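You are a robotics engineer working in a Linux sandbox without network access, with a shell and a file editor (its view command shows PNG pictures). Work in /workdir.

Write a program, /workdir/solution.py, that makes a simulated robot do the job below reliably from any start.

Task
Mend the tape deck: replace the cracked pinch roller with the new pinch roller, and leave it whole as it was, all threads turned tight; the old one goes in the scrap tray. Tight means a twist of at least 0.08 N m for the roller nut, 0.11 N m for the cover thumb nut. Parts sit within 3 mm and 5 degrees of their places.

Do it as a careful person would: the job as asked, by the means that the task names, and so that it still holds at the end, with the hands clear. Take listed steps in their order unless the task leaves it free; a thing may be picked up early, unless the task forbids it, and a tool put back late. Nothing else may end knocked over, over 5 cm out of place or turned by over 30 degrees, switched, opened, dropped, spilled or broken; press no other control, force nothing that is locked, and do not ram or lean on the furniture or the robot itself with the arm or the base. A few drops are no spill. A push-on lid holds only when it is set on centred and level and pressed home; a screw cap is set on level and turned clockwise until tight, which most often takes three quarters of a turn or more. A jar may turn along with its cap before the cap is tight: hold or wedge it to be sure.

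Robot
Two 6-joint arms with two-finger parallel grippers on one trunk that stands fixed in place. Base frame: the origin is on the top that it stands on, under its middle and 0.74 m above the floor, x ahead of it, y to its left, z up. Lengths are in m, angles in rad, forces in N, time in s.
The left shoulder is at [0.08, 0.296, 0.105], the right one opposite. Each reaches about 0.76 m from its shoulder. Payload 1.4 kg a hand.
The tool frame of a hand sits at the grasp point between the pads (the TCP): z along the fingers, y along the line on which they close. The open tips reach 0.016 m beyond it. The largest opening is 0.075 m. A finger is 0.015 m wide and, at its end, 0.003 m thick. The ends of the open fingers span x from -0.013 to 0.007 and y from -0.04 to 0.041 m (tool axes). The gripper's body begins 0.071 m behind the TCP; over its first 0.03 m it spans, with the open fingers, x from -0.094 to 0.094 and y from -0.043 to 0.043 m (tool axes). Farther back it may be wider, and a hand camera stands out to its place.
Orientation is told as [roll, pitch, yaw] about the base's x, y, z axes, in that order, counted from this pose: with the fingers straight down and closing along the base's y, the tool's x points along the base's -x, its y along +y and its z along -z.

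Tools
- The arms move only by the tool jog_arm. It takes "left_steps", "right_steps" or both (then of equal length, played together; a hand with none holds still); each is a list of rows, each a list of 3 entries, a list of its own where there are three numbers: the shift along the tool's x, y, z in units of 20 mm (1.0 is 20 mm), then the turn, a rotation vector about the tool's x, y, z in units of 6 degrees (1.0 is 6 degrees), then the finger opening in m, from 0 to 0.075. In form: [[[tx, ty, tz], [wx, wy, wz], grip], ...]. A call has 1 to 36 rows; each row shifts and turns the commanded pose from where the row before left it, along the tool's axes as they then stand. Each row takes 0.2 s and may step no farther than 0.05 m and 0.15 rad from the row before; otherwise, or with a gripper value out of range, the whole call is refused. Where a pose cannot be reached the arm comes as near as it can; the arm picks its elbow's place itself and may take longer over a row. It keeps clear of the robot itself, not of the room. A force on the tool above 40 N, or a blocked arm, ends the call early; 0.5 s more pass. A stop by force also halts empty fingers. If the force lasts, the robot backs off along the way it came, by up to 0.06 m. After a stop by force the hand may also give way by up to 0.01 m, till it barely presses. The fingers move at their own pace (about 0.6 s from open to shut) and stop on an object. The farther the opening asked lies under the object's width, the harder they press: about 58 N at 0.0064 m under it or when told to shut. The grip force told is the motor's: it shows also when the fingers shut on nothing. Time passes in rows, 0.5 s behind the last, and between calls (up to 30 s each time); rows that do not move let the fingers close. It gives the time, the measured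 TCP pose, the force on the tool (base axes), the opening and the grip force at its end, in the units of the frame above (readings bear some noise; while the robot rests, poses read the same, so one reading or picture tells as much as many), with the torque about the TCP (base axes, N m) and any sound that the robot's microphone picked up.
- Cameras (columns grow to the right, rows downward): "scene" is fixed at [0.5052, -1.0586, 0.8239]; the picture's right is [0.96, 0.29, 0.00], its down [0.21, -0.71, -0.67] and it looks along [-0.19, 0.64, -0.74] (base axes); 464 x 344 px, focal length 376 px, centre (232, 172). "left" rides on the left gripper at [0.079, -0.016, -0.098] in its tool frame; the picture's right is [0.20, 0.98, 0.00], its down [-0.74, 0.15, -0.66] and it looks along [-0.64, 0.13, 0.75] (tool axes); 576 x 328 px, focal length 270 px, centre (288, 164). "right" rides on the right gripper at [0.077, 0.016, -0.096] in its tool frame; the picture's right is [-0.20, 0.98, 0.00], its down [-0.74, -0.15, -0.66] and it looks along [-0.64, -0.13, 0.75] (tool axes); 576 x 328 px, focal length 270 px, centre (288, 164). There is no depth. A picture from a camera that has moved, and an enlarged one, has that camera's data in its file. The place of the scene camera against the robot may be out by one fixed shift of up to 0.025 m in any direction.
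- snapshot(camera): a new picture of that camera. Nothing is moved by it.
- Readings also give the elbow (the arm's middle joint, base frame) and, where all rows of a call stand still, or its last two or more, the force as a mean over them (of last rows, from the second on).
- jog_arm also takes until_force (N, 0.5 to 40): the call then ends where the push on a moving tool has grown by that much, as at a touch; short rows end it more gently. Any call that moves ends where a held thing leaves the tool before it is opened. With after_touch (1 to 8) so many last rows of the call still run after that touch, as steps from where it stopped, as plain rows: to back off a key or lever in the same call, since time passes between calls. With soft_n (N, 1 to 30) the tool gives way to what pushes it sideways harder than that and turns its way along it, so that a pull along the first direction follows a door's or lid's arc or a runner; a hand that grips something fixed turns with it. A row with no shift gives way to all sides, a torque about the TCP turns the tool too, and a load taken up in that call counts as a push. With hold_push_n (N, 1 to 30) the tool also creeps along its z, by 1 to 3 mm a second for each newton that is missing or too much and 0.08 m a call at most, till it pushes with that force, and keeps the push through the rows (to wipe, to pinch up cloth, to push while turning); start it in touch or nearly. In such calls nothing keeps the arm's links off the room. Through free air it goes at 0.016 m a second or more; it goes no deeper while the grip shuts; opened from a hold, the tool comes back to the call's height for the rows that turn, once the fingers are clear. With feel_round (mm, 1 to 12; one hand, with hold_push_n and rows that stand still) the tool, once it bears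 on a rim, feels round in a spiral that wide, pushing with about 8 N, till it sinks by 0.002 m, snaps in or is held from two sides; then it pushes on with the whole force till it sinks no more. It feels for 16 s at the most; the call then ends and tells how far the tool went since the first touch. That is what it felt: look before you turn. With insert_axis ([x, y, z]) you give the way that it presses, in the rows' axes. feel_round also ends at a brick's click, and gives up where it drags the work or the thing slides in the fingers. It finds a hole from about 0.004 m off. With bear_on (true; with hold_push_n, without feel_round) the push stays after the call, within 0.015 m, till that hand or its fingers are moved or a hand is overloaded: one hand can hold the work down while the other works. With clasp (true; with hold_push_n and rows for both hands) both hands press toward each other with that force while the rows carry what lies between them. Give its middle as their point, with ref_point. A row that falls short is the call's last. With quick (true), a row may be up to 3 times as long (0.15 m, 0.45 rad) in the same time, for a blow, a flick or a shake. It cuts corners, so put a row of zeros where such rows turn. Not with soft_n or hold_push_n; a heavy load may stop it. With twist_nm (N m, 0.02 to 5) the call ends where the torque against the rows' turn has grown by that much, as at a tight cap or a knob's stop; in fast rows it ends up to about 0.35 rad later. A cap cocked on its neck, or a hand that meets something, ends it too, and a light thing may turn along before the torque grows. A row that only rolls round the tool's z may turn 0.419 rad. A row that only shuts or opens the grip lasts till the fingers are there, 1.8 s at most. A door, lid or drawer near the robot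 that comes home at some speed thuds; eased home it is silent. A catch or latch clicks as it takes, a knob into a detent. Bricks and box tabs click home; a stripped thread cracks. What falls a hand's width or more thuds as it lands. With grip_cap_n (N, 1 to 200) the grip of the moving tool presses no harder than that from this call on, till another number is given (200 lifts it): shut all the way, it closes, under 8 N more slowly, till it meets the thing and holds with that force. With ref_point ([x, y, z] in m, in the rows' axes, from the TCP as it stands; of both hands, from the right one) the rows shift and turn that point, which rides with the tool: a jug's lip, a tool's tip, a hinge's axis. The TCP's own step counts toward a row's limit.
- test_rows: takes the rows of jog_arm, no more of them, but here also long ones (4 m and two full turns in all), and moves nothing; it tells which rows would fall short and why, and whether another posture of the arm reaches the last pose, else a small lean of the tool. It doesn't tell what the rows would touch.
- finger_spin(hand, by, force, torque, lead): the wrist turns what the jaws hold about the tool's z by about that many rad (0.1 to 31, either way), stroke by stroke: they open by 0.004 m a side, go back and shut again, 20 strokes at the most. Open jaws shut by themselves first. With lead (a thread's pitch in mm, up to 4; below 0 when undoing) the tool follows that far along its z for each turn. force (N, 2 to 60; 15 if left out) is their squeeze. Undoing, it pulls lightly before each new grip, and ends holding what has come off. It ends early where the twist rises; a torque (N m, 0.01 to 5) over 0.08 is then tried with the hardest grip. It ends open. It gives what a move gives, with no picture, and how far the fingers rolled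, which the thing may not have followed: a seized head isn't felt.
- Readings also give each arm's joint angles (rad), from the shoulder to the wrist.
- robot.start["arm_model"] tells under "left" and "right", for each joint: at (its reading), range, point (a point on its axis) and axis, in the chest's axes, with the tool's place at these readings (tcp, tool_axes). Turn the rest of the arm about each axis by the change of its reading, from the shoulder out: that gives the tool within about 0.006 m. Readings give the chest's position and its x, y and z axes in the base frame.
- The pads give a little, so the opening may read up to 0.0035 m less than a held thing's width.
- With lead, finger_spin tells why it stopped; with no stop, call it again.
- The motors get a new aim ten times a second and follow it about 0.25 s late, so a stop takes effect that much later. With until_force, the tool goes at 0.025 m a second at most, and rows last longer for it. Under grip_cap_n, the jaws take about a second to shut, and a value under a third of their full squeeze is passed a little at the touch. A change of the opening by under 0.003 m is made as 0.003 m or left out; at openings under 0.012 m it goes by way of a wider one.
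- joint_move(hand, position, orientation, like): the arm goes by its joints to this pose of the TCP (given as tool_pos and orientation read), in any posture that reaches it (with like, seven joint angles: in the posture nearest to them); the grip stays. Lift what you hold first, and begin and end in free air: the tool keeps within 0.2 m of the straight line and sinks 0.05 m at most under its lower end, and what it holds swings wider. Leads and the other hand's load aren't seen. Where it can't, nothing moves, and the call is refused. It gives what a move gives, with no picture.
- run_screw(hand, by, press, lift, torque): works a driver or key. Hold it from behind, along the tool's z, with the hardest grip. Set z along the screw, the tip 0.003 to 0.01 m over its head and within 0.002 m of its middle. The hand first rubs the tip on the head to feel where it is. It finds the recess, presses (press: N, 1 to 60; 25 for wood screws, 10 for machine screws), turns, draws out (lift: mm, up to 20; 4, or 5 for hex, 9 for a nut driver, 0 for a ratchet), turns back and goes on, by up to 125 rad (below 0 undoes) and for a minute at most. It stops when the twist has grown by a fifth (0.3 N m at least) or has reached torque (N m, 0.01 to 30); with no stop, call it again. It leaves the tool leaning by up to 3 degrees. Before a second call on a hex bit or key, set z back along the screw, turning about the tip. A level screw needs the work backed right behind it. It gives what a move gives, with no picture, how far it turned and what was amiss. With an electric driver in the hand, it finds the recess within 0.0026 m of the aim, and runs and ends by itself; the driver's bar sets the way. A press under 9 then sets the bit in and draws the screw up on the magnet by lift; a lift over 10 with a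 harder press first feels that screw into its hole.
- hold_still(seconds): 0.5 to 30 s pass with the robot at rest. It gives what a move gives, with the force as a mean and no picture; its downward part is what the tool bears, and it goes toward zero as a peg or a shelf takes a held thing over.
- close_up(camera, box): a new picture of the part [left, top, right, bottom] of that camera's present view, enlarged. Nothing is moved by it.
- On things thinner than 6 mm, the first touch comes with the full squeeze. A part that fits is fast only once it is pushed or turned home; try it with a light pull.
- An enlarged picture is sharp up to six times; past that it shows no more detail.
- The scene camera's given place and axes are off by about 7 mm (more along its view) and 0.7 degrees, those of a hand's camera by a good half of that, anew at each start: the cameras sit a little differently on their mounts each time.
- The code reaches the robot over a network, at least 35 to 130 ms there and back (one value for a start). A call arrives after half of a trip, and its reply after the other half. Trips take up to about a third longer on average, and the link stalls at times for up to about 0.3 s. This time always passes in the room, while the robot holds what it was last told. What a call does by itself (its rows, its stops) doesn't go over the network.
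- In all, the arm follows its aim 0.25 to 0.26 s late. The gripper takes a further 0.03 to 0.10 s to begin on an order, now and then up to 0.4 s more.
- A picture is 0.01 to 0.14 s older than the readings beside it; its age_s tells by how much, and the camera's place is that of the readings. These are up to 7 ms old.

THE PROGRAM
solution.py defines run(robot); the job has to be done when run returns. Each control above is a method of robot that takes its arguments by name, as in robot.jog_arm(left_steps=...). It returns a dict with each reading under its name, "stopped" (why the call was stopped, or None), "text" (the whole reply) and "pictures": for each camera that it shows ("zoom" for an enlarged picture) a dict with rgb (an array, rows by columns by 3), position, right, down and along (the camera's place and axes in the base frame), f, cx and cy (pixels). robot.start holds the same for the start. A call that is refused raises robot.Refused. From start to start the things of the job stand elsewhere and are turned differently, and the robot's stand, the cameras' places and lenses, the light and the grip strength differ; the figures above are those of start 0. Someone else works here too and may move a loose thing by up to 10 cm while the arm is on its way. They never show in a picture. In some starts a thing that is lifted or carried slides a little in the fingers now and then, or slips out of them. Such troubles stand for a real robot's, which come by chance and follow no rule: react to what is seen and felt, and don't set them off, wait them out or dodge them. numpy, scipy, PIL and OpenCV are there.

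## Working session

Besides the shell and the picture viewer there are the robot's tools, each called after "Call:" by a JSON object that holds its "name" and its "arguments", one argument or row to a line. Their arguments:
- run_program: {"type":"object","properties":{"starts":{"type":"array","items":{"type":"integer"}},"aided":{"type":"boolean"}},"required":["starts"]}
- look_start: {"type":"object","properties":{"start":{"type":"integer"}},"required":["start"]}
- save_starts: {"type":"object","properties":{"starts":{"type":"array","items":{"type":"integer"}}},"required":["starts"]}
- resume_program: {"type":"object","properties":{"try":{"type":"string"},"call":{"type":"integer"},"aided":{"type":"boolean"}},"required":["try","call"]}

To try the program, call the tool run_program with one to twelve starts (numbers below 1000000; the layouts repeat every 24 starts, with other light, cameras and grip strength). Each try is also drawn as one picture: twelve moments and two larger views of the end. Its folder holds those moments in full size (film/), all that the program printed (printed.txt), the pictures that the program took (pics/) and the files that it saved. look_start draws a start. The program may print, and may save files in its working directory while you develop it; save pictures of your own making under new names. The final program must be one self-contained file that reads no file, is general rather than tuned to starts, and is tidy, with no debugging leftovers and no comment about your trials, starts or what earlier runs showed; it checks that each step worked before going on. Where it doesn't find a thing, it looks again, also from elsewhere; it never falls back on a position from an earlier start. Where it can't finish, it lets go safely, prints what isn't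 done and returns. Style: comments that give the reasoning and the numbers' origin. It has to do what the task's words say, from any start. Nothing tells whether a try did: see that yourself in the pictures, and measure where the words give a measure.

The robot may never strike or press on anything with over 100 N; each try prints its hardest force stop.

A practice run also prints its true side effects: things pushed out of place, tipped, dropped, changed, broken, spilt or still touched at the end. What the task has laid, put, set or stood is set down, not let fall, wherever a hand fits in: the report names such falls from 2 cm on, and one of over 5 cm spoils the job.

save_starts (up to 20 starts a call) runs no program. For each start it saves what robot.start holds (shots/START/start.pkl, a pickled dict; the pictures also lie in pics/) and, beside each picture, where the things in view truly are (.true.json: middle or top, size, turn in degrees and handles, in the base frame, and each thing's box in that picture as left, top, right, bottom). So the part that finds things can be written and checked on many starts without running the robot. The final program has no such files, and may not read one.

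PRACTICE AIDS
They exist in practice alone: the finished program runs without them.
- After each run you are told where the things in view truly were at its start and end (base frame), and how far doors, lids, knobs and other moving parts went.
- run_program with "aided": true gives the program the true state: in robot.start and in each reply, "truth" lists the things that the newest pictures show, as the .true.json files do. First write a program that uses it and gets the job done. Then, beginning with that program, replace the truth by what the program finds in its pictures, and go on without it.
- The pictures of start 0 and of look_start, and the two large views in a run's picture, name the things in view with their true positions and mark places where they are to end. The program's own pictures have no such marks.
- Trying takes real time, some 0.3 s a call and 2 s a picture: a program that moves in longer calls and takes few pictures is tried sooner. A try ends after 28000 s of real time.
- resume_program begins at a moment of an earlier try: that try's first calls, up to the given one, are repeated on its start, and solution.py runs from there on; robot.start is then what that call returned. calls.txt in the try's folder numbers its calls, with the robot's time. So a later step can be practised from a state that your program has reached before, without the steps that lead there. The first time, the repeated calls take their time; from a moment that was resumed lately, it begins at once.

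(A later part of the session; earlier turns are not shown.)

```bash
cd /workdir && cat src/50_eyes.py
```

```text
# ---------------------------------------------------------------- the hand camera

class Eyes:
    """Finds the hand's true pose over the deck, and the loose things, in the hand camera's pictures."""
    ANYHOW = np.repeat([3 * MM, 10 * DEG], 3)       # how far a guess may be out for a thing that lies askew

    PERCHES = np.arange(77, 102, 8) * MM            # heights at which a ring may lodge among the heads and posts

    def __init__(self, robot, arm, cover, rings):
        self.robot, self.arm, self.cover, self.rings = robot, arm, cover, rings
        # The pose of the tool in the camera's axes: as told at first, then as the fingers show.
        self.tool_view = inverse(Picture(robot.start['pictures']['right']).camera) @ read_pose(robot.start)
        self.picture = None

    def snapshot(self, camera='right'):
        return Picture(self.robot.snapshot(camera=camera)['pictures'][camera])

    def close_up(self, view, point, zoom):
        half = self.picture.size / zoom / 2
        middle = np.clip(self.picture.project(view, point), half, self.picture.size - half)
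        corners = np.round(np.r_[middle - half, middle + half]).astype(int).tolist()
        return Picture(self.robot.close_up(camera='right', box=corners)['pictures']['zoom'])

    def view(self):
        return self.tool_view @ inverse(self.arm.pose())

    def hand_mask(self, picture):
        return picture.mask(self.tool_view, hand_solids(self.arm.opening))

    def pose_of(self, thing):
        return thing.place if thing.held is None else self.arm.pose() @ thing.held

    def solids(self, but=None):
        return [apply(self.pose_of(thing), thing.solid) for thing in (self.cover, *self.rings)
                if thing is not but and self.pose_of(thing) is not None]

    def fit_fingers(self):
        """The camera sits up to 12 mm and half a degree off its told place; the fingers show where."""
        self.picture = self.snapshot()
        samples, pose = finger_outline(self.arm.opening), self.tool_view
        for picture, reaches in ((self.picture, (16, 10, 6, 4, 2)), (self.close_up(pose, (0, 0, 0), 2.6), (5, 3, 2))):
            fit = Fit(picture, np.eye(4), pose, lambda view: samples[picture.shows(view, samples[:, :3])],
                      [6 * MM] * 3 + [0.25 * DEG] * 3, reaches)
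            pose = fit.pose
        log('fingers %.2f' % fit.share, inverse(pose)[:3, 3] / MM)  # DEV
        if fit.share > 0.7:
            self.tool_view = pose
        return fit.share > 0.7

    def track(self, spread, reaches):
        """Fits the deck in the picture, from the arm's idea of its pose. Gives the fit and the true pose."""
        picture, tool = self.picture, self.arm.pose()
        hand_mask, solids = self.hand_mask(picture), FIXTURES + self.solids()
        # The deck is fitted as a body that turns about the place of the fingertips.
        pivot = frame(tool[:3, 3])

        def outline(pivot_view):
            deck_view = pivot_view @ inverse(pivot)
            samples = deck_outline(inverse(deck_view)[:3, 3])
            samples = samples[picture.shows(deck_view, samples[:, :3], hand_mask | picture.mask(deck_view, solids))]
            samples[:, :3] -= pivot[:3, 3]
            return samples

        fit = Fit(picture, self.view(), pivot, outline, np.repeat(spread, 3), reaches)
        return fit, pivot @ inverse(fit.pose) @ tool

    def look(self, refit=False):
        """Takes a picture and corrects the arm's idea of its pose by what it shows of the deck."""
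        self.picture = self.snapshot()
        fit, tool = self.track((2 * MM, 0.6 * DEG), (6, 4, 2.5, 1.5))
        log('  look %.2f %d' % (fit.share, fit.count), difference(tool, self.arm.pose())[:3] / MM, (difference(tool, self.arm.pose())[3:] / DEG).round(1))  # DEV
        good = fit.share > 0.7 and fit.count > 20
        if good:
            self.arm.learn(tool, refit and fit.count > 70)
        return good

    def catch_deck(self, tries):
        """The same from a rough idea, by fits from guesses ever farther off. At first the wrist's
        joints are out by up to 6 degrees, and the scene camera's idea of the deck by up to 70 mm."""
        arm, chance = self.arm, np.random.default_rng(0)
        self.picture, correction = self.snapshot(), arm.correction
        for k in range(tries):
            reach = min(20 + 0.3 * k, 90) * MM
            arm.correction = correction + chance.uniform(-1, 1, 6) * [reach, reach, 0, *[3 * DEG] * 3] * (k > 0)
            fit, tool = self.track((20 * MM, 5 * DEG), (16, 14, 10, 8, 6, 4, 2.5, 1.5))
            arm.correction = correction
            if fit.share > 0.78 and fit.count > 90:     # a wrong fit finds up to two thirds of the edges
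                log('  caught %d %.2f %d' % (k, fit.share, fit.count), difference(tool, arm.pose())[:3] / MM)  # DEV
                arm.learn(tool, True)
                return True
        return False

    def enlarge(self, thing, view):
        """A close-up of the latest picture on a thing, unless it is big in it anyway."""
        zoom = np.min(self.picture.size / (np.ptp(self.picture.project(view, thing.face[:, :3]), axis=0) + 30))
        return self.close_up(view, (0, 0, thing.height), min(zoom, 3.5)) if zoom > 1.5 else self.picture

    def fit(self, thing, world, guess, spread, picture=None):
        """Fits a thing in a close-up; world is the view of its pose's frame."""
        picture = picture or self.enlarge(thing, world @ guess)
        hidden = self.hand_mask(picture)

        def outline(view):
            samples = thing.outline(inverse(view)[:3, 3], spread is self.ANYHOW)
            return samples[picture.shows(view, samples[:, :3], hidden)]

        pixel = np.linalg.norm(apply(world @ guess, (0, 0, 0))) / picture.focal
        reaches = np.maximum(np.array([3, 2, 1.2, 0.8, 0.8]) * MM / pixel, 2)
        fit = Fit(picture, world, guess, outline, spread, reaches, least_contrast=5)
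        # A wrong fit finds under a third of the edges; on a shiny nut a right one may find only half.
        fit.picture, fit.good = picture, fit.share > 0.45 and fit.count > 0.3 * len(thing.face)
        log('  fit', thing.name, '%.2f %d/%d' % (fit.share, fit.count, len(thing.face)), fit.pose[:3, 3] / MM, 'd', difference(fit.pose, guess)[:3] / MM, (difference(fit.pose, guess)[3:] / DEG).round(1), 'tilt %.0f' % (tilt_of(fit.pose) / DEG) if spread is self.ANYHOW else '')  # DEV
        return fit

    def measure(self, thing, guess=None, least_share=0):
        """Refines where a thing stands; tells whether it is there."""
        guess = thing.place if guess is None else guess
        # Heights on the deck are known; the table's is known less well, so far from the deck.
        rise = 0.2 * MM if guess[2, 3] > 0.05 else 3 * MM
        spread = self.ANYHOW if thing.askew else [3 * MM, 3 * MM, rise, 0.05 * DEG, 0.05 * DEG, 3 * DEG]
        fit = self.fit(thing, self.view(), guess, spread)
        good = fit.good and fit.share > least_share
        if good:
            thing.place = fit.pose
        return good

    def gauge(self, thing, heights):
        """Finds how high a thing sits on its pin, near one of the heights; tells whether it is there."""
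        fits, picture = [], None
        for height in heights:
            guess = level((*thing.home[:2], height), 0 if isinstance(thing, Cover) else heading(thing.place))
            fits.append(self.fit(thing, self.view(), guess, [0.4 * MM, 0.4 * MM, 3 * MM, 1e-3, 1e-3, 1 * DEG], picture))
            picture = fits[-1].picture
        best = max(fits, key=lambda fit: fit.count)
        good = best.good and np.linalg.norm(best.pose[:2, 3] - thing.home[:2]) < 2 * MM
        if good:
            thing.place = best.pose
        return good

    def measure_held(self, thing):
        """Checks how a thing sits in the fingers, and takes it in if it has slid."""
        fit = self.fit(thing, self.tool_view, thing.held, [2 * MM, 2 * MM, 0.2 * MM, 0.1 * DEG, 0.1 * DEG, 2 * DEG])
        # Between flat pads it can only shift along them and pivot about the closing line.
        spread, picture = [2 * MM, 0.5 * MM, 2 * MM, 0.3 * DEG, 4 * DEG, 1 * DEG], fit.picture
        if not fit.good or np.linalg.norm(difference(fit.pose, thing.held)[:3]) > 0.6 * MM:
            slid = self.fit(thing, self.tool_view, thing.held, spread, picture)
            fit = slid if slid.count > 0.9 * fit.count else fit
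        if not fit.good:
            steps = product(np.arange(-4, 21, 4) * MM, np.arange(-24, 25, 8) * DEG)
            fits = [self.fit(thing, self.tool_view, nudged(thing.held, np.array([0, 0, slide, 0, pivot, 0])), spread, picture)
                    for slide, pivot in steps]
            fit = max([fit, *(far for far in fits if far.share > 0.6)], key=lambda fit: fit.count)
        if fit.good:
            thing.held = fit.pose
        return fit.good

    def screened(self, thing):
        """Whether the cover stands between the camera and a ring."""
        cover, eye = Solid(self.cover.corners()), inverse(self.view())[:3, 3]
        ray = np.linspace(apply(thing.place, thing.middle), eye)
        return thing is not self.cover and min(cover.beyond(point[None]) for point in ray) < thing.radius() / 2

    def floors(self, points, thing):
        """The height on which a thing would stand at each point; -1 where something else stands."""
        x, y = np.abs(points[..., 0]) / MM, points[..., 1] / MM
        floors = np.select([np.hypot(x - 88, y - 138) < 43, (x < 181) & (y > -46) & (y < 221), (x < 330) & (y > 250)],
                           [REEL_TOP * MM, DECK_TOP * MM, -1], 0)
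        if thing is not self.cover:
            inside = np.all(np.abs(apply(inverse(self.cover.place), points)[..., :2]) < [0.086, 0.028], axis=-1)
            floors[inside] = self.cover.top()[2]
            for solid in (*KNOBS, *self.solids(but=thing)[1:]):
                near = np.linalg.norm(points[..., :2] - solid[:, :2].mean(0), axis=-1) < 0.018
                floors[near & (floors < solid[:, 2].max())] = -1
        return floors

    def storeys(self):
        return 0, DECK_TOP * MM, REEL_TOP * MM, self.cover.top()[2]

    def search(self, thing, centre, reach, allowed=None):
        """Looks for a thing that stands at centre's height; gives the score and the pose."""
        view, hidden = self.view(), self.hand_mask(self.picture)
        if centre[2] < 0.05:
            hidden |= self.picture.mask(view, [DECK_SOLID])
        size = np.abs(thing.face[:, :2]).max()
        top = TopView(self.picture, view, centre + [0, 0, thing.height], reach + size, 1 * MM, hidden)
        free = np.linalg.norm((top.points - centre)[..., :2], axis=2) < reach
        if allowed is not None:
            free &= allowed(top.points)
        score, pose = top.find(thing.face, thing.yaws, free)
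        log('  search', thing.name, '%.2f' % score, pose[:3, 3] / MM)  # DEV
        # Both ends of the cover look alike: it is taken to lie nearly the way it did.
        yaw = 0 if thing.place is None else heading(thing.place)
        if len(thing.yaws) > 1:
            yaw += wrapped(2 * (heading(pose) - yaw)) / 2
        return score, level(pose[:3, 3] - [0, 0, thing.height], yaw)

    def search_floors(self, thing, middle):
        """The score and the pose of the best find on each floor, the best first."""
        finds = [self.search(thing, np.r_[middle, height], 0.26, lambda points: self.floors(points, thing) == height)
                 for height in self.storeys()]
        return sorted(finds, key=lambda find: -find[0])

    def rummage(self, thing, picture, hidden, spot, reach, cell, allowed=None):
        """The score and the pose for each way in which a fallen thing may lie near a level pose."""
        centre = apply(spot, (0, 0, 0.7 * thing.height))
        top = TopView(picture, self.view(), centre, reach + thing.radius() + 0.018, cell, hidden)
        free = top.seen & (np.abs(top.points - centre).max(axis=2) <= reach)
        if allowed is not None:
            free &= allowed(top.points)
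        poses = [spot @ way for way in thing.lying(propped=allowed is None)] if free.any() else []
        return [top.find_body(thing.outline(apply(inverse(pose), top.eye), True), pose, free) for pose in poses]

    def suspects(self, ring, middle):
        """The likeliest spots in the picture at which a ring lies, however it does. It is sought patch
        by patch, for its look changes across the picture."""
        view, finds = self.view(), []
        for height in (*self.storeys(), *self.PERCHES):
            floor = height if height in self.storeys() else DECK_TOP * MM

            def allowed(points):
                among_heads = np.all(np.abs(points[..., :2]) < [0.08, 0.037], axis=2)
                return (self.floors(points, ring) == floor) & (among_heads | (height == floor))

            taller = [solid for solid in (DECK_SOLID, *KNOBS, *self.solids(but=ring)) if solid[:, 2].max() > floor + 3 * MM]
            hidden = self.hand_mask(self.picture) | self.picture.mask(view, taller, margin=1)
            for step in product(np.linspace(-0.15, 0.15, 11), repeat=2):
                if np.hypot(*step) < 0.16:
                    patch = self.rummage(ring, self.picture, hidden, level((*(middle + step), height)), 0.015, 1 * MM, allowed)
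                    score, pose = max(patch, key=lambda find: find[0], default=(0, None))
                    if score > 0.5:     # a ring that shows well scores 0.6 to 0.9
                        finds.append((score, level((*apply(pose, ring.middle)[:2], height))))
        log('  suspects', [('%.2f' % score, spot[:3, 3] / MM) for score, spot in sorted(finds, key=lambda find: -find[0])[:6]])  # DEV
        return [spot for _, spot in sorted(finds, key=lambda find: -find[0])[:4]]

    def nearer(self, pose, height):
        """The pose moved up by the height, along the line of sight."""
        ray = inverse(self.view())[:3, 3] - pose[:3, 3]
        return frame(ray * height / ray[2]) @ pose

    def examine(self, thing, spots):
        """Finds how a fallen thing lies near one of the spots; tells whether it is there."""
        picture = self.enlarge(thing, self.view() @ spots[len(spots) // 2])
        hidden, cell = self.hand_mask(picture), 0.005 * thing.radius() ** 0.5
        finds = [find for spot in spots for find in self.rummage(thing, picture, hidden, spot, 8 * MM, cell)]
        finds.sort(key=lambda find: -find[0])
        fits = [self.fit(thing, self.view(), pose, self.ANYHOW, picture) for _, pose in finds[:12 + 2 * len(spots)]]
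        # With so much freedom, a wrong fit finds up to 0.6 of the edges, and more on another ring.
        others = [Solid(corners) for corners in (*KNOBS, *self.solids(but=thing))]
        fits = [fit for fit in fits if fit.share > 0.65 and fit.count > 0.6 * len(thing.face)
                and all(other.beyond(apply(fit.pose, [thing.middle])) > 1 * MM for other in others)]
        if not fits:
            return False
        pose = max(fits, key=lambda fit: fit.count * fit.share).pose
        x, y, z = pose[:3, 3]
        floor, = self.floors(pose[None, :3, 3], thing)
        even = tilt_of(pose) * thing.radius() < 2.2 * MM        # a standing ring seems to tilt by up to 6 degrees
        thing.place, thing.askew = level((x, y, floor), heading(pose)), False
        if not (even and (self.gauge(thing, thing.pin_heights()) if thing.overhangs_pin(pose) else abs(z - floor) < 5 * MM)):
            thing.place, thing.askew = pose, True
        log('  EXAMINED', thing.name, 'askew' if thing.askew else 'stands', apply(pose, thing.middle) / MM, 'tilt %.0f' % (tilt_of(pose) / DEG))  # DEV
        return True

    def search_tray(self, centre, reach):
        """The score and the pose of a red oblong on the table: up to 1 for its inside and 1 for around it."""
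        view = self.view()
        hidden = self.hand_mask(self.picture) | self.picture.mask(view, [DECK_SOLID, *self.solids()])
        top = TopView(self.picture, view, np.r_[centre[:2], 0.014], reach + 0.09, 3 * MM, hidden)
        # Its red is over 1.8 times its green in any light; the table's is under 1.3 times.
        red = np.where(top.colour[..., 0] > 1.55 * top.colour[..., 1], 1.0, -1.0)[..., None] * top.seen[..., None]

        def score_map(pose):
            return (top.scores(red, apply(pose, TRAY_INSIDE), np.ones((len(TRAY_INSIDE), 1)))
                    - top.scores(red, apply(pose, TRAY_AROUND), np.ones((len(TRAY_AROUND), 1))))

        near = np.linalg.norm(top.points[..., :2] - centre[:2], axis=2) < reach
        score, pose = top.best(score_map, np.arange(0, 180, 6) * DEG, near)
        log('  tray %.2f' % score, pose[:3, 3] / MM, '%.0f' % (heading(pose) / DEG))  # DEV
        return score, raised(pose, TRAY_FLOOR - pose[2, 3])
```

```bash
cd /workdir && cat src/30_shapes.py; cat src/40_arm.py
```

```text
# ---------------------------------------------------------------- shapes, in mm, measured from pictures
# Deck frame: the origin is on the table midway between the two cover studs, x runs along the
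# cover from the supply side to the take-up side, y towards the reels, z up.

DECK_TOP = 68.5
REEL_TOP = 73.5
STUDS = ((-69.7, 0.4), (70.1, 0.4))
SPINDLE = (19.8, -3.9)
COVER_FOOT = 69


def deck_outline(eye):
    parts = [rectangle(-78.2, 78.2, -36.2, 36.9, DECK_TOP + 0.2, 5, 1),         # the dark plate
             line((-169, -46.6, DECK_TOP), (169, -46.6, DECK_TOP), (0, -1, 0), 50, 0),
             line((-169, 221.7, DECK_TOP), (169, 221.7, DECK_TOP), (0, 1, 0), 50, 0)]
    for side in (-1, 1):
        reel = circle((88 * side, 138, REEL_TOP), 43.55, 48, 1)
        reel[facing(reel, eye), 2] = DECK_TOP * MM      # its near side shows its foot
        parts += [reel, circle((140 * side, 30, 85.7), 11, 16, 0)]
        if side * eye[0] < 169 * MM:                    # a wooden cheek, seen from the inside
            parts += [line((169.15 * side, -46, DECK_TOP), (169.15 * side, 221, DECK_TOP), (side, 0, 0), 40, -1),
                      line((181.4 * side, -46, 69.85), (181.4 * side, 221, 69.85), (side, 0, 0), 40, 1)]
    return np.vstack(parts)


# The deck's plan, for searching, and what stands on it and can hide its edges.
DECK_PLAN = np.vstack([rectangle(-181.4, 181.4, -46.6, 221.7, 0, 8, 0),
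                       circle((-88, 138, 0), 43.55, 48, 0), circle((88, 138, 0), 43.55, 48, 0)])
DECK_SOLID = box(-182, 182, -47, 222, 0, 70)
FIXTURES = [drum(-70, 0, 5, 68, 123), drum(70, 0, 5, 68, 123), box(-51, -19, 0, 18, 68, 89),
            drum(20, 17, 3, 68, 91), drum(20, -4, 3, 68, 103)]
# The knobs and the reels' hubs look much like loose rings.
KNOBS = [drum(x * side, y, 12, 68, top) for side in (-1, 1) for x, y, top in ((140, 30, 86), (88, 138, 88))]
# The hand also keeps off the reels, the keys along the front, and the leaflet that leans behind the deck.
OBSTACLES = [DECK_SOLID, *FIXTURES, *KNOBS, drum(-88, 138, 45, 68, 74), drum(88, 138, 45, 68, 74),
             box(-170, 170, -62, -47, 0, 60),
             np.vstack([box(-330, 330, 250, 500, 0, 1), box(-330, 330, 330, 500, 269, 270)])]


class Part:
    """A loose part. Its frame lies in the middle of its underside, and its heading is the hand's yaw
    when gripped. place is its pose in the deck frame; while it is carried, held is its pose in the
    tool frame. home is where it belongs. Coming down there it meets its pin at the height tip,
    and at the height clear it is free to go sideways. berth is its own free spot on the deck.
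    It is askew if, after a fall, it does not stand upright on a known floor or on its pin."""
    berth_yaw = None

    def __init__(self, name, home, tip, clear, berth):
        self.name, self.home, self.tip, self.clear = name, np.array(home) * MM, tip * MM, clear * MM
        self.berth = np.r_[berth, DECK_TOP] * MM
        self.place, self.held, self.askew = level(self.home), None, False
        self.grip_across(self.width)

    def grip_across(self, span, gap=15 * MM):
        """Sets what the fingers close to, and how much wider they open."""
        self.span, self.opening = span, min(span + gap, WIDE)

    def on_pin(self):
        return np.linalg.norm(self.place[:2, 3] - self.home[:2]) < 4 * MM and not self.askew

    def pin_heights(self):
        return np.linspace(self.home[2], max(self.tip - 2 * MM, self.rest), 4)

    def radius(self):
        return self.solid[:, 0].max()

    def overhangs_pin(self, pose):
        return np.linalg.norm(pose[:2, 3] - self.home[:2]) < self.radius()

    def corners(self):
        return apply(self.place, self.solid)


class Ring(Part):
    """A round part with a bore; radii are those of the circles on its top."""
    yaws = (0,)
    yaw_within = 4 * DEG
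    BOSS = 0        # the height of a boss under it, which is 4 mm narrower all round

    def __init__(self, name, radii, height, home, tip, berth):
        self.width, self.height = 2 * radii[0] * MM, height * MM
        super().__init__(name, home, tip, tip + 6, berth)
        self.rest = self.home[2]
        self.middle = np.array([0, 0, height + self.BOSS]) / 2 * MM
        self.solid = drum(0, 0, radii[0] + 0.5, 0, height)

        def circles(z, *radii):
            return np.vstack([circle((0, 0, z), radius, int(4 * radius) + 12, 0) for radius in radii])

        self.face = circles(height, *radii)
        self.rims = circles(height, radii[0]), circles(self.BOSS, radii[0])
        self.underside = np.vstack([self.rims[1], circles(0, *radii[1:], *([radii[0] - 4] if self.BOSS else []))])

    def outline(self, eye, whole):
        """Standing, its top tells its place best. Its whole outline is the face that shows, the near
        half of the other rim and the two flanks."""
        if not whole:
            return self.face
        grazing, aside = 0.15 * np.linalg.norm(eye), np.hypot(*eye[:2])
        top, bottom = (rim[facing(rim, eye)] for rim in self.rims)
        parts = [self.face if eye[2] > self.height + grazing else top, self.underside if eye[2] < -grazing else bottom]
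        for side in (-1, 1) if aside > self.width else ():
            out = level((0, 0, 0), np.arctan2(eye[1], eye[0]) + side * np.arccos(self.width / 2 / aside))[:3, 0]
            ends = (out * self.width / 2 / MM + [0, 0, z] for z in (self.BOSS, self.height / MM))
            parts.append(line(*ends, out, int(0.8 * self.height / MM), 0))
        return np.vstack(parts)

    def lying(self, propped):
        """Its poses on a floor: upright, on edge and, where that differs, upside down; also those
        in between if it may be propped against something."""
        for tilt in np.array([0, 30, 55, 90, 125, 150, 180] if propped else [0, 90, 180]) * DEG:
            if tilt < 100 * DEG or self.BOSS:
                height = (self.width * np.sin(tilt) + self.height * abs(np.cos(tilt))) / 2 + self.BOSS * MM * np.cos(tilt) / 2
                for yaw in np.linspace(0, 2 * np.pi, max(round(24 * np.sin(tilt)), 1), endpoint=False):
                    yield level((0, 0, height), yaw) @ frame(axes=turn([0, tilt, 0])) @ frame(-self.middle)


class Nut(Ring):
    """A ring with a thread, which takes from the boss's side only. Set on its stud, it rests all its
    turns above its seat."""
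    TURNS, BOSS = 6, 3

    def __init__(self, name, radii, height, home, tip, berth, pitch):
        super().__init__(name, radii, height, home, tip, berth)
        self.pitch = pitch * MM
        self.rest += self.TURNS * self.pitch


class Cover(Part):
    """The head cover. It is hollow: its top plate meets the studs' tips."""
    width, height, rest = 56 * MM, 41 * MM, COVER_FOOT * MM
    berth_yaw = 90 * DEG        # between the reels
    yaws = np.arange(0, 180, 2) * DEG
    yaw_within = 0.5 * DEG      # 0.6 mm at the studs
    middle = np.array([0, 0, 12.8]) * MM    # held low, so that the hand can lift it over the studs without leaning
    label, rim = rectangle(-52.1, 52.1, -12.2, 12.2, 42.1, 3, -1), rectangle(-86, 86, -28, 28, 41, 5, 0)
    face = np.vstack([label, rim])
    solid = box(-86, 86, -28, 28, 0, 42)

    def __init__(self):
        super().__init__('head cover', (*np.mean(STUDS, axis=0), COVER_FOOT), 85, 146, (0, 132))

    def outline(self, eye, _whole):
        holes = [circle((x, 0, 41), 3.5, 12, 0) for x in (-70, 70)]
        return np.vstack([self.label, self.rim[~facing(self.rim, eye)], *holes])

    def top(self):
        """The middle of its label."""
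        return apply(self.place, (0, 0, 42 * MM))

    def lying(self, propped):
        """It may come to rest on something, tilted about the middle of its top."""
        for turns in product((0, -15, 15, -30, 30), (0, -7, 7, -14, 14, -21, 21), (0, -4, 4)):
            yield frame((0, 0, self.height), turn(np.array(turns) * DEG)) @ frame((0, 0, -self.height))


# The scrap tray, 130 by 100 mm: points that are red, and a band round it that is not.
TRAY_FLOOR = 4 * MM
TRAY_INSIDE = np.stack(np.meshgrid(np.linspace(-60, 60, 16), np.linspace(-45, 45, 12), [0]), -1).reshape(-1, 3) * MM
TRAY_AROUND = np.vstack([rectangle(-65 - d, 65 + d, -50 - d, 50 + d, 0, 6, 0)[:, :3] for d in (10, 18)])

# A finger's outline in the tool frame, y counted from its inner face: the outer edge
# from the tip upwards, and the inner face's edge across the tip and up its far side.
FINGER_OUTER = np.array([(6.8, 2.76, 16.2), (6.86, 7.71, -12.0), (6.88, 23.29, -49.5)])
FINGER_INNER = np.array([(6.22, 0.07, 15.46), (-4.14, 0.07, 15.62), (-15.7, 0.07, 2.85), (-36.6, 0, -21.7)])
FINGER_ROOT = np.array([(8, 26, -58), (8, 0, -58), (-50, 0, -40)])


def finger_outline(opening):
    parts = []
    for side in (-1, 1):
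        outer, inner = ((p + [0, opening / 2 / MM, 0]) * [1, side, 1] for p in (FINGER_OUTER, FINGER_INNER))
        parts += [line(outer[0], outer[1], (0, side, 0), 20, 1), line(outer[1], outer[2], (0, side, 0), 16, 1)]
        if side < 0 or opening > 0.042:                 # else the camera is behind that inner face
            parts += [line(inner[0], inner[1], (0, -side, 0), 8, 1), line(inner[1], inner[2], (0, -side, 0), 14, 1)]
        parts.append(line(0.9 * outer[0] + 0.1 * inner[0], 0.4 * outer[0] + 0.6 * inner[0], (0.3, 0, 1), 3, 1))
    return np.vstack(parts)


def hand_solids(opening):
    solids = [box(-50, 12, -70, 70, -75, -57)]
    for side in (-1, 1):
        for corners in (np.vstack([FINGER_OUTER[:2], FINGER_INNER]),
                        np.vstack([FINGER_OUTER[1:], FINGER_INNER[2:], FINGER_ROOT])):
            solids.append((corners * MM + [0, opening / 2, 0]) * [1, side, 1])
    return solids


def hand_bodies(opening):
    """For keeping them clear: the fingers, which widen and thicken from their tips, the
    gripper's body, its camera and the wrist."""
    half = opening / 2 / MM
    cuts = [box(back, 7, half, half + thick, z, z)
            for z, back, thick in ((16, -4, 3), (-12, -29, 9), (-40, -52, 22), (-58, -52, 27))]
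    fingers = [np.vstack(part) * [1, side, 1] for part in (cuts[:2], cuts[1:]) for side in (-1, 1)]
    side = max(45, half + 27)
    return [*fingers, box(-62, 10, -side, side, -75, -56), box(-94, 10, -45, 45, -101, -68),
            box(62, 96, 0, 32, -115, -80), drum(-44, 0, 45, -260, -100)]


# ---------------------------------------------------------------- the arm

class Arm:
    """Moves the right hand to true poses, given in the deck frame.

    The motors' readings are out by a fixed angle at each joint. These angles and the deck's
    place are fitted to the hand poses seen in pictures; what is left over at the latest
    picture is added as a local correction.
    """
    ROW = 0.2
    # The soft wrist joints follow their command this much later than the big ones (s).
    DELAY = np.array([0, 0, 0, 0.14, 0.14, 0.14])
    STIFFNESS = np.array([80, 80, 80, 10, 10, 10])      # N m a radian, from pushes on the deck
    MARGIN = 0.035          # room at a joint's end for the command to lead the joint
    # The elbow is straight at 0.25 rad. Kept bent, it also keeps the upper arm off the deck's studs.
    LEAST_BEND = 0.8

    def __init__(self, robot):
        self.robot = robot
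        self.kinematics = Kinematics(robot.start)
        self.offsets = np.zeros(6)
        self.deck = np.eye(4)
        self.correction = np.zeros(6)
        self.sightings = []
        self.take(robot.start)
        self.command = self.joints.copy()
        self.goal = self.joints.copy()
        self.grip = min(self.opening, WIDE)
        self.adrift = False
        self.sticking = np.array([1.4, 1.2, 1.4, 1.3, 1.7, 1.5])     # in units of the sliding friction

    def take(self, reply):
        """Keeps a reply's readings. Angles read to 0.1 degree only, so the place is matched exactly."""
        self.reading = reply
        self.opening = reply['right_width']
        rough = np.array(reply['right_joint angles'])[Kinematics.JOINTS]
        self.joints = self.kinematics.solve(read_pose(reply), rough, rough - 0.02, rough + 0.02)
        return reply

    def model(self, joints):
        return inverse(self.deck) @ self.kinematics.pose(joints + self.offsets)

    def pose(self, joints=None):
        return nudged(self.model(self.joints if joints is None else joints), self.correction)

    def joints_for(self, pose, near=None):
        """The joints' ranges hold both for their readings and for their true angles."""
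        low = self.kinematics.low + np.maximum(self.MARGIN + self.offsets, 0.01)
        high = self.kinematics.high - np.maximum(self.MARGIN - self.offsets, 0.01)
        low[2] = self.LEAST_BEND
        near = self.goal if near is None else near
        target = self.deck @ nudged(pose, -self.correction)
        return self.kinematics.solve(target, near + self.offsets, low, high) - self.offsets

    def reached(self, pose):
        """The pose that the hand would truly take for this one."""
        point = pose[:3, 3]
        halfway = self.easy_yaw(point) + wrapped(yaw_of(pose) - self.easy_yaw(point)) / 2
        return self.pose(self.joints_for(pose, self.joints_for(upright(point, halfway))))

    def shoulder(self):
        return apply(inverse(self.deck), self.kinematics.points[0])

    def reach(self):
        return np.linalg.norm((self.pose(self.goal)[:3, 3] - self.shoulder())[:2])

    def easy_yaw(self, point):
        """The yaw at which the wrist's roll is in the middle of its range: away from the shoulder."""
        away = point - self.shoulder()
        return np.arctan2(away[1], away[0])

    def roll_range(self, point):
        """The lowest and highest yaw at which the hand can stand upright on the point."""
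        ends = []
        for step in (-3 * DEG, 3 * DEG):
            yaw, joints = self.easy_yaw(point), self.goal
            while abs(yaw - self.easy_yaw(point)) < 130 * DEG:
                pose = upright(point, yaw + step)
                joints = self.joints_for(pose, joints)
                if abs(difference(self.pose(joints), pose)[5]) > 0.5 * DEG:
                    break
                yaw += step
            ends.append(yaw)
        return ends

    def friction(self):
        """How far each joint trails its command while it slides (rad), from ramps up and down.
        The shoulder's friction grows with its load, that is with the arm's reach."""
        return np.array([7, 2.5 + 58 * self.reach(), 15, 10.5, 11, 11]) * 1e-3

    def learn(self, seen, refit):
        """Takes in the hand's true pose as a picture showed it."""
        if refit:
            self.sightings.append((self.joints, seen))
            start = self.deck

            def misses(x):
                deck = nudged(start, np.r_[x[6:9], 0, 0, x[9]])
                rows = [difference(deck @ pose, self.kinematics.pose(joints + x[:6]))
                        for joints, pose in self.sightings]
                # Good to 0.5 mm and 0.2 degrees; the big joints are seldom out by over a degree.
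                return np.r_[(np.array(rows) / np.repeat([0.5 * MM, 0.2 * DEG], 3)).ravel(),
                             x[:6] / (np.array([1, 0.5, 0.5, 3, 3, 3]) * DEG)]

            x = least_squares(misses, np.r_[self.offsets, np.zeros(4)], x_scale=0.01, loss='soft_l1',
                              f_scale=2, max_nfev=8).x
            self.offsets, self.deck = x[:6], nudged(start, np.r_[x[6:9], 0, 0, x[9]])
        self.correction = difference(seen, self.model(self.joints))

    def rows(self, commands):
        """Joint commands as relative tool steps, and whether they need quick rows."""
        rows, last, longest = [], self.kinematics.pose(self.command), 0
        for joints in commands:
            pose = self.kinematics.pose(joints)
            step = inverse(last) @ pose
            shift, spin = step[:3, 3], turn_vector(step)
            # A plain row may step 0.05 m and 0.15 rad, a quick one three times as far.
            length = max(np.linalg.norm(shift) / 0.049, np.linalg.norm(spin) / 0.148)
            parts = int(length / 3) + 1
            for k in range(parts):
                rows.append([(turn(-spin * k / parts) @ shift / parts / 0.02).tolist(),
                             (spin / parts / (6 * DEG)).tolist(), float(self.grip)])
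            last, longest = pose, max(longest, length)
        return rows, longest > 1

    def leeway(self, poses):
        """The robot keeps well clear of its own body. This is how far it would let the hand stray
        at the end of a way through the poses, in steps of 4 mm; under zero if it would not get there."""
        path = self.path(poses, 0.1, 0.42)
        count = len(self.rows(path)[0])
        strays = [self.joints_for(nudged(poses[-1], size * MM * way), path[-1])
                  for size in (4, 8) for way in np.vstack([np.eye(6)[:2], -np.eye(6)[:3]])]
        text = self.robot.test_rows(right_steps=self.rows([*path, *strays])[0][:36])['text']
        short = re.search(r'fall short: row (\d+)', text)
        return 4 * MM * ((int(short[1]) - 1 - count) // 5 if short else 2)

    def play(self, commands, **options):
        """Sends joint commands, one a row. Tells whether all were played."""
        commands = np.clip(commands, self.kinematics.low + 0.012, self.kinematics.high - 0.012)
        rows, quick = self.rows(commands)
        self.command = commands[-1]
        if quick:
            options['quick'] = True
        for first in range(0, len(rows), 36):
            reply = self.take(self.robot.jog_arm(right_steps=rows[first:first + 36], **options))
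            if reply['stopped'] or 'short by' in reply['text']:
                # The robot has put its command where the hand is, to within the friction.
                self.command, self.goal, self.adrift = self.joints.copy(), self.joints.copy(), True
                return False
        return True

    def regain(self):
        """After a stop, in free air: shaking brings the joints onto the robot's true command."""
        if self.adrift:
            self.adrift = False
            sizes = np.linspace(2.8, 1.4, 10) * (-1) ** np.arange(10)
            self.play([*(self.command + size * self.friction() for size in sizes), self.command])
            self.command, self.goal = self.joints.copy(), self.joints.copy()

    def path(self, poses, pace, spin):
        """Joints along straight lines through the poses, a row every pace (m) or spin (rad),
        and every 25 mm of height."""
        stops = [self.pose(self.goal)]
        for pose in poses:
            rolls = [wrapped(yaw_of(p) - self.easy_yaw(p[:3, 3])) for p in (stops[-1], pose)]
            if abs(rolls[1] - rolls[0]) > 140 * DEG:        # the short way round may lead past the roll's end
                middle = (stops[-1][:3, 3] + pose[:3, 3]) / 2
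                stops.append(upright(middle, self.easy_yaw(middle) + np.mean(rolls)))
            stops.append(pose)
        joints, path = self.goal, []
        for last, pose in zip(stops, stops[1:]):
            step = difference(pose, last)
            count = 1 + int(max(np.linalg.norm(step[:3]) / pace, np.linalg.norm(step[3:]) / spin, abs(step[2]) / 0.025))
            for k in range(1, count + 1):
                joints = self.joints_for(nudged(last, step * k / count), joints)
                path.append(joints)

    def follow(self, path, dither=0.0, press=0.0, **options):
        """Runs along a joint path. Each command leads its joint by its friction and its delay.
        A dither, in units of the friction, keeps a part from jamming on its pin; press is a
        downward force (N) that the joints keep up on the way."""
        self.goal = path[-1]
        friction = self.friction()
        lead = np.clip(self.command - self.joints, -friction, friction)
        path = np.vstack([self.joints, path, path[-1], path[-1]])
        commands = []
        for k in range(1, len(path) - 1):
            lead = np.clip(lead + friction * (path[k] - path[k - 1]) / 0.002, -friction, friction)
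            speed = (path[k + 1] - path[k - 1]) / (2 * self.ROW)
            load = -press * self.kinematics.forward(path[k] + self.offsets)[1][2] / self.STIFFNESS
            commands.append(path[k] + lead + load + self.DELAY * speed + dither * friction * (-1) ** k)
        return self.play([*commands, self.goal], **options)

    def move(self, *poses, pace=0.025, spin=0.22, **options):
        return self.follow(self.path(poses, pace, spin), **options)

    def recentre(self):
        """After a move in free air. My copy of the robot's command, summed up from relative
        rows, drifts by some mrad in a hundred calls; it shows in what the joints miss their goal by."""
        self.command = self.command + 0.3 * np.clip(self.joints - self.goal, -0.015, 0.015)

    def trim(self, target, held=np.eye(4), within=0.5 * MM, yaw_within=3 * DEG):
        """Brings the held frame onto the target's place and yaw, finer than friction lets a plain
        move: a pulse of one row slides a joint by half of what it exceeds its sticking by.
        Only shoulder and wrist are pulsed; what that tilts the hand is slight. A miss of over
        8 mm is not friction's doing, and is not pushed against."""
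        used, told, bias = [1, 3, 4, 5], [0, 1, 2, 5], np.zeros(6)
        slack = np.array([within, within, max(within, 1 * MM), yaw_within])
        for _ in range(8):
            pose = self.pose() @ held
            error = difference(target, pose)[told]
            if np.linalg.norm(error[:2]) < within and np.all(np.abs(error) < slack) or np.abs(error[:3]).max() > 8 * MM:
                return
            effect = np.array([difference(self.pose(self.joints + 1e-3 * axis) @ held, pose)[told] / 1e-3
                               for axis in np.eye(6)[used]]).T
            wanted, moved = np.zeros(6), np.zeros(6)
            wanted[used] = np.linalg.solve(effect, error * (np.abs(error) > [0, 0, 0.7, 0.7] * slack))
            wanted[used] *= np.linalg.norm(effect * wanted[used] / slack[:, None], axis=0) > 0.55
            self.goal = np.where(wanted != 0, self.joints + wanted, self.goal)
            sticking = self.sticking * self.friction() * np.sign(wanted)
            if not self.play([self.goal + sticking + np.clip(wanted, -0.02, 0.02), self.goal]):
                return
            # A pulse falls short where the joint sticks harder, or its command lies farther back.
            moved[used] = np.linalg.solve(effect, difference(self.pose() @ held, pose)[told])
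            short = 0.6 * np.clip(wanted - moved, -0.008, 0.008) * (wanted != 0)
            self.sticking = np.clip(self.sticking + 0.7 * short * np.sign(wanted) / self.friction(), 0.8, 2.4)
            short = np.clip(bias + short, -0.01, 0.01) - bias
            self.command, bias = self.command - short, bias + short
            log('    pulse', error * [1e3, 1e3, 1e3, 1 / DEG], wanted[used] * 1e3, moved[used] * 1e3, self.sticking[used].round(2).tolist())  # DEV

    def sinking(self, depth):
        """The joints that lower the hand by the shoulder alone. The hand works at about the
        shoulder's height, so this is nearly straight down, and no other joint's friction errs."""
        fall = (self.pose()[2, 3] - self.pose(self.joints + [0, 1e-3, 0, 0, 0, 0])[2, 3]) / 1e-3
        return self.joints + [0, depth / fall, 0, 0, 0, 0]

    def set_grip(self, opening, **options):
        self.grip = opening
        return self.play([self.command], **options)
```

```bash
cd /workdir && cat src/10_geometry.py; cat src/20_edges.py
```

```text
import re
from contextlib import suppress
from functools import cached_property
from itertools import product

import cv2
import numpy as np
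from scipy.optimize import least_squares
from scipy.spatial import ConvexHull
from scipy.spatial.transform import Rotation

MM = 1e-3
DEG = np.pi / 180
WIDE = 0.075        # the gripper's largest opening


class Failure(Exception):
    """A step did not work."""


class Cramped(Failure):
    """There is no room for the hand."""


class Lost(Failure):
    """A thing is not where it was thought to be, or no longer in the fingers."""


class Blocked(Lost):
    """The hand did not get where it was sent."""


# ---------------------------------------------------------------- geometry

def wrapped(angle):
    return (angle + np.pi) % (2 * np.pi) - np.pi


def ramp(total, step):
    """Stations up to the total, at most a step apart, and closer at the start and the end."""
    count = int(abs(total) / step) + 3
    steps = np.minimum(np.minimum(np.arange(1, count + 1), np.arange(count, 0, -1)), 3)
    return total * np.cumsum(steps) / steps.sum()


def turn(vector):
    return Rotation.from_rotvec(vector).as_matrix()


def turn_vector(matrix):
    return Rotation.from_matrix(matrix[:3, :3]).as_rotvec()


def frame(point=(0, 0, 0), axes=None):
    result = np.eye(4)
    result[:3, 3] = point
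    if axes is not None:
        result[:3, :3] = axes
    return result


def inverse(pose):
    return frame(-pose[:3, :3].T @ pose[:3, 3], pose[:3, :3].T)


def apply(pose, points):
    return np.asarray(points) @ pose[:3, :3].T + pose[:3, 3]


def nudged(pose, step):
    """The pose shifted by step[:3] and turned about its own origin by step[3:]."""
    return frame(pose[:3, 3] + step[:3], turn(step[3:]) @ pose[:3, :3])


def difference(pose, other):
    """The step that nudges other to pose."""
    return np.r_[pose[:3, 3] - other[:3, 3], turn_vector(pose[:3, :3] @ other[:3, :3].T)]


FINGERS_DOWN = np.diag([-1.0, 1.0, -1.0])


def upright(point, yaw):
    """A tool pose with the fingers straight down; the hand camera looks along yaw."""
    return frame(point, turn([0, 0, yaw]) @ FINGERS_DOWN)


def leaning(yaw, lean):
    """The same at the origin, leant about the line on which the fingers close, its wrist towards yaw."""
    return upright((0, 0, 0), yaw) @ frame(axes=turn([0, lean, 0]))


def yaw_of(tool):
    return np.arctan2(-tool[1, 0], -tool[0, 0])


def lean_of(tool):
    return np.arccos(min(-tool[2, 2], 1))


def level(point, yaw=0.0):
    """The pose of a thing that stands level."""
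    return frame(point, turn([0, 0, yaw]))


def tilt_of(pose):
    return np.arccos(np.clip(pose[2, 2], -1, 1))


def heading(pose):
    return np.arctan2(pose[1, 0], pose[0, 0])


def raised(pose, height):
    return frame(pose[:3, 3] + [0, 0, height], pose[:3, :3])


def backed(tool, distance):
    """The tool drawn back along its fingers."""
    return tool @ frame((0, 0, -distance))


class Solid:
    """A convex body, given by its corners."""

    def __init__(self, corners):
        self.corners, self.faces = corners, ConvexHull(corners).equations

    def beyond(self, points):
        return (points @ self.faces[:, :3].T + self.faces[:, 3]).min(0).max()

    def gap(self, pose, other):
        """At least this much room lies between this body, set at the pose, and the other."""
        return max(other.beyond(apply(pose, self.corners)), self.beyond(apply(inverse(pose), other.corners)))


def read_pose(reading):
    axes = Rotation.from_euler('xyz', reading['right_orientation']).as_matrix()
    return frame(reading['right_tool_pos'], axes @ FINGERS_DOWN)


class Kinematics:
    """The right arm's six joints (the model's third entry is a fixed dummy)."""
    JOINTS = [0, 1, 3, 4, 5, 6]

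    def __init__(self, start):
        model = start['arm_model']['right']
        chest = frame(start['chest position'], np.array(start['chest axes']).T)
        self.at = np.array(model['at'])[self.JOINTS]
        self.low, self.high = np.array(model['range'])[self.JOINTS].T
        self.points = apply(chest, np.array(model['point'])[self.JOINTS])
        axes = np.array(model['axis'])[self.JOINTS] @ chest[:3, :3].T
        self.axes = axes / np.linalg.norm(axes, axis=1, keepdims=True)
        tool_axes = Rotation.from_matrix(np.array(model['tool_axes']).T).as_matrix()
        self.tool = chest @ frame(model['tcp'], tool_axes)

    def forward(self, joints):
        """The tool's pose and the Jacobian of its shift and turn."""
        chain, points, axes = np.eye(4), [], []
        for point, axis, r in zip(self.points, self.axes, turn(self.axes * (joints - self.at)[:, None])):
            points.append(apply(chain, point))
            axes.append(chain[:3, :3] @ axis)
            chain = chain @ frame(point - r @ point, r)
        tool = chain @ self.tool
        return tool, np.c_[np.cross(axes, tool[:3, 3] - points), axes].T

    def pose(self, joints):
        return self.forward(joints)[0]

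    def solve(self, target, joints, low, high):
        """Joints within low..high for the target; out of reach, the tool leans but keeps its place."""
        weight = np.array([1, 1, 1, 0.01, 0.01, 0.01])
        joints = np.clip(joints, low, high)
        for _ in range(40):
            tool, jacobian = self.forward(joints)
            error, jacobian = weight * difference(target, tool), weight[:, None] * jacobian
            end, steps = (joints >= high) * 1 - (joints <= low), []
            for free in product(*((1, 0) if at_end else (1,) for at_end in end)):     # at its end it may stay
                part = jacobian * free
                step = np.linalg.solve(part.T @ part + 1e-8 * np.eye(6), part.T @ error)
                if np.all(step * end <= 0):
                    steps.append(step)
            step = min(steps, key=lambda step: np.linalg.norm(jacobian @ step - error))
            size = np.abs(step).max()
            joints = np.clip(joints + step * min(1, 0.3 / max(size, 1e-9)), low, high)
            if size < 1e-5:
                break
        return joints


# ---------------------------------------------------------------- fitting outlines to pictures
# An outline is an array with a row per sample: point, tangent, outward direction and
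# polarity (+1: brighter outside, -1: darker outside, 0: either).

def line(a, b, outward, count, polarity):
    a, b = np.array(a) * MM, np.array(b) * MM
    share = 0.03 + 0.94 * (np.arange(count) + 0.5) / count
    fixed = np.r_[(b - a) / np.linalg.norm(b - a), outward, polarity]
    return np.c_[a + share[:, None] * (b - a), np.tile(fixed, (count, 1))]


def circle(centre, radius, count, polarity):
    angle = (np.arange(count) + 0.5) * 2 * np.pi / count
    out = np.c_[np.cos(angle), np.sin(angle), 0 * angle]
    return np.c_[(np.array(centre) + radius * out) * MM, np.cross([0, 0, 1], out), out, np.full(count, polarity)]


def rectangle(x0, x1, y0, y1, z, spacing, polarity):
    nx, ny = int((x1 - x0) / spacing), int((y1 - y0) / spacing)
    return np.vstack([line((x0, y0, z), (x1, y0, z), (0, -1, 0), nx, polarity),
                      line((x0, y1, z), (x1, y1, z), (0, 1, 0), nx, polarity),
                      line((x0, y0, z), (x0, y1, z), (-1, 0, 0), ny, polarity),
                      line((x1, y0, z), (x1, y1, z), (1, 0, 0), ny, polarity)])


def facing(outline, eye):
    """Which samples lie on a side that is turned towards the eye."""
    return np.sum(outline[:, 6:9] * (eye - outline[:, :3]), axis=1) > 0


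def box(x0, x1, y0, y1, z0, z1):
    return np.array([(x, y, z) for x in (x0, x1) for y in (y0, y1) for z in (z0, z1)]) * MM


def drum(x, y, radius, z0, z1):
    return np.vstack([circle((x, y, z), radius, 12, 0)[:, :3] for z in (z0, z1)])


class Picture:
    """A picture with its lens. A view is the pose of some thing in the camera's axes."""

    def __init__(self, data):
        self.rgb = data['rgb']
        self.size = np.array(self.rgb.shape[1::-1])
        self.focal = data['f']
        self.centre = np.array([data['cx'], data['cy']]) - 0.5      # pixel centres are whole numbers here
        axes = np.array([data['right'], data['down'], data['along']]).T
        self.camera = frame(data['position'], Rotation.from_matrix(axes).as_matrix())
        # A lens blurs light, not grey values: edges lie true only once the gamma is undone.
        self.light = cv2.GaussianBlur((self.rgb.astype(np.float32) / 255) ** 2.2, (0, 0), 0.7)

    def project(self, view, points):
        seen = apply(view, points)
        return self.focal * seen[..., :2] / np.maximum(seen[..., 2:], 0.005) + self.centre

    def on_plane(self, view, pixel, height):
        """Where the pixel's ray meets the plane z = height of the viewed frame."""
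        camera = inverse(view)
        ray = camera[:3, :3] @ np.r_[(np.asarray(pixel) - self.centre) / self.focal, 1]
        return camera[:3, 3] + ray * (height - camera[2, 3]) / ray[2]

    def mask(self, view, solids, margin=3):
        """The pixels that convex solids (arrays of corners) cover."""
        covered = np.zeros(self.rgb.shape[:2], np.uint8)
        for corners in solids:
            if apply(view, corners)[:, 2].min() > 0.005:
                hull = cv2.convexHull(np.round(self.project(view, corners)).astype(np.int32))
                cv2.fillConvexPoly(covered, hull, 1)
                cv2.polylines(covered, [hull], True, 1, 2 * margin)
        return covered > 0

    def shows(self, view, points, hidden=None):
        pixels = np.round(self.project(view, points)).astype(int)
        inside = np.all((pixels > 3) & (pixels < self.size - 4), axis=1) & (apply(view, points)[:, 2] > 0.02)
        if hidden is not None:
            inside[inside] = ~hidden[pixels[inside, 1], pixels[inside, 0]]
        return inside

    def normals(self, view, outline):
        """The samples' pixels and their outward normals in the picture."""
        pixels = self.project(view, outline[:, :3])
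        along = self.project(view, outline[:, :3] + 1e-4 * outline[:, 3:6]) - pixels
        out = self.project(view, outline[:, :3] + 1e-4 * outline[:, 6:9]) - pixels
        normals = along[:, ::-1] * [1, -1] / (np.linalg.norm(along, axis=1, keepdims=True) + 1e-12)
        return pixels, normals * np.where(np.sum(normals * out, axis=1) < 0, -1, 1)[:, None]

    def sample(self, image, pixels):
        pixels = pixels.astype(np.float32)
        return cv2.remap(image, pixels[..., 0], pixels[..., 1], cv2.INTER_LINEAR, borderMode=cv2.BORDER_REPLICATE)

    def edges(self, pixels, normals, polarity, reach):
        """Offset along each normal to the best edge within reach, and its contrast in grey values."""
        offsets = np.arange(-reach - 1.5, reach + 1.51, 0.5)
        grid = pixels[:, None] + offsets[None, :, None] * normals[:, None]
        side = (normals[:, ::-1] * [1, -1])[:, None]
        profile = sum(self.sample(self.light, grid + k * side) for k in (-1.5, 0, 1.5)) / 3
        rise, offsets = profile[:, 4:] - profile[:, :-4], offsets[2:-2]
        slope = np.where(polarity[:, None] * rise.sum(2) < 0, 0, np.linalg.norm(rise, axis=2))
        brightness = (profile[:, 4:] + profile[:, :-4]).mean(2) / 2 + 0.01
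        contrast = (slope * 255 / 2.2 * brightness ** (1 / 2.2 - 1))[:, 1:-1]
        contrast *= (slope[:, 1:-1] >= slope[:, :-2]) & (slope[:, 1:-1] >= slope[:, 2:])
        best = np.argmax(contrast * (1 - 0.5 * (offsets[1:-1] / (reach + 1)) ** 2), axis=1)
        rows = np.arange(len(best))
        a, b, c = (slope[rows, best + k] for k in range(3))
        peak = np.clip(0.5 * (a - c) / np.minimum(a - 2 * b + c, -1e-9), -1, 1)
        return offsets[best + 1] + 0.5 * peak, contrast[rows, best]


class Fit:
    """Moves a body, by edges in a picture, from a guessed pose to its true one.

    world is the view of the frame in which the pose counts; outline(view) gives the body's
    visible samples; spread is how far the guess may be out (x, y, z and three turns).
    """

    def __init__(self, picture, world, guess, outline, spread, reaches, least_contrast=10):
        self.pose, self.share, self.count = guess, 0.0, 0
        prior = np.diag(1 / np.asarray(spread, float) ** 2)
        self.information = np.zeros((6, 6))
        for reach in reaches:
            samples = outline(world @ self.pose)
            if len(samples) < 6:
                self.share, self.count = 0.0, 0
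                return
            pixels, normals = picture.normals(world @ self.pose, samples)
            offsets, contrast = picture.edges(pixels, normals, samples[:, 9], reach)
            found = contrast > least_contrast
            goals, normals, points = (pixels + offsets[:, None] * normals)[found], normals[found], samples[found, :3]
            scale = max(reach / 5, 0.3)
            for _ in range(5):
                seen = apply(world @ self.pose, points)
                misses = np.sum((goals - picture.project(world @ self.pose, points)) * normals, axis=1)
                pull = np.c_[normals, -np.sum(normals * seen[:, :2], axis=1) / seen[:, 2]]
                pull = (pull * picture.focal / seen[:, 2:]) @ world[:3, :3]
                jacobian = np.c_[pull, np.cross(points @ self.pose[:3, :3].T, pull)]
                # Cauchy weights; neighbouring samples err alike, so each counts for a quarter.
                weighted = jacobian.T / (4 * (scale ** 2 + misses ** 2))
                self.information = weighted @ jacobian
                step = np.linalg.solve(self.information + prior,
                                       weighted @ misses - prior @ difference(self.pose, guess))
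                self.pose = nudged(self.pose, step)
            self.count = int(np.sum(np.abs(misses) < 2.5 * scale))
            self.share = self.count / len(samples)


class TopView:
    """A picture redrawn as seen from above, on the level plane through centre, for searching."""

    def __init__(self, picture, view, centre, reach, cell, hidden=None):
        steps = np.arange(-reach, reach + cell / 2, cell)
        self.centre, self.cell, self.eye = centre, cell, inverse(view)[:3, 3]
        self.points = centre + np.stack(np.meshgrid(steps, steps, [0]), -1)[:, :, 0]
        seen = picture.shows(view, self.points.reshape(-1, 3), hidden).reshape(self.points.shape[:2])
        self.seen = cv2.erode(seen.astype(np.uint8), np.ones((3, 3), np.uint8)) > 0
        pixels_a_cell = cell * picture.focal / np.linalg.norm(apply(view, centre))
        smooth = cv2.GaussianBlur(picture.rgb.astype(np.float32), (0, 0), max(0.4 * pixels_a_cell, 0.4))
        self.colour = picture.sample(smooth, picture.project(view, self.points))

    @cached_property
    def edge_maps(self):
        """The edges' direction as a doubled angle, of about unit length wherever the colour changes."""
        colour = cv2.GaussianBlur(np.log(self.colour + 20), (0, 0), 0.8)
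        dy, dx = np.gradient(colour, axis=(0, 1))
        scale = self.seen / (np.sum(dx * dx + dy * dy, axis=2) + 0.001)
        return np.dstack([np.sum(dx * dx - dy * dy, axis=2) * scale, np.sum(2 * dx * dy, axis=2) * scale])

    def scores(self, maps, points, weights):
        """For each place, the mean of the maps at the points about it, times their weights."""
        cells = np.round(points[:, :2] / self.cell).astype(int)
        half = np.abs(cells).max()
        kernel = np.zeros((2 * half + 1, 2 * half + 1, maps.shape[2]), np.float32)
        np.add.at(kernel, (cells[:, 1] + half, cells[:, 0] + half), weights / len(points))
        return sum(cv2.filter2D(maps[..., k].astype(np.float32), -1, kernel[..., k], borderType=cv2.BORDER_CONSTANT)
                   for k in range(maps.shape[2]))

    def best(self, score_map, yaws, allowed=True):
        """The level pose, among the yaws and allowed places, where score_map(pose) is highest."""
        best = (-np.inf, None)
        for yaw in yaws:
            scores = np.where(allowed, score_map(level((0, 0, 0), yaw)), -1)
            if scores.max() > best[0]:
                best = (scores.max(), level(self.points.reshape(-1, 3)[scores.argmax()], yaw))
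        return best

    def find(self, outline, yaws=(0,), allowed=True):
        """The score, 1 at the most, and the pose at which a flat outline lies best on the edges."""
        def score_map(pose):
            x, y, _ = apply(pose, outline[:, 6:9]).T
            return self.scores(self.edge_maps, apply(pose, outline[:, :3]), np.c_[x * x - y * y, 2 * x * y])

        return self.best(score_map, yaws, allowed)

    def find_body(self, outline, pose, allowed):
        """The same for a body that is shifted a little from a pose near the centre: its outline is cast on
        the plane as the eye sees it. A mere straight edge scores nothing."""
        rays = (apply(pose, outline[:, :3] + step * outline[:, 3:6]) - self.eye for step in (0, 1e-4))
        points, ahead = (self.eye - self.centre + ray * (self.centre - self.eye)[2] / ray[:, 2:] for ray in rays)
        x, y, _ = (ahead - points).T / np.linalg.norm(ahead - points, axis=1)
        weights = np.c_[y * y - x * x, -2 * x * y]
        score, place = self.best(lambda _: self.scores(self.edge_maps, points, weights - weights.mean(0)), (0,), allowed)
        return score, frame(place[:3, 3] - self.centre) @ pose
```

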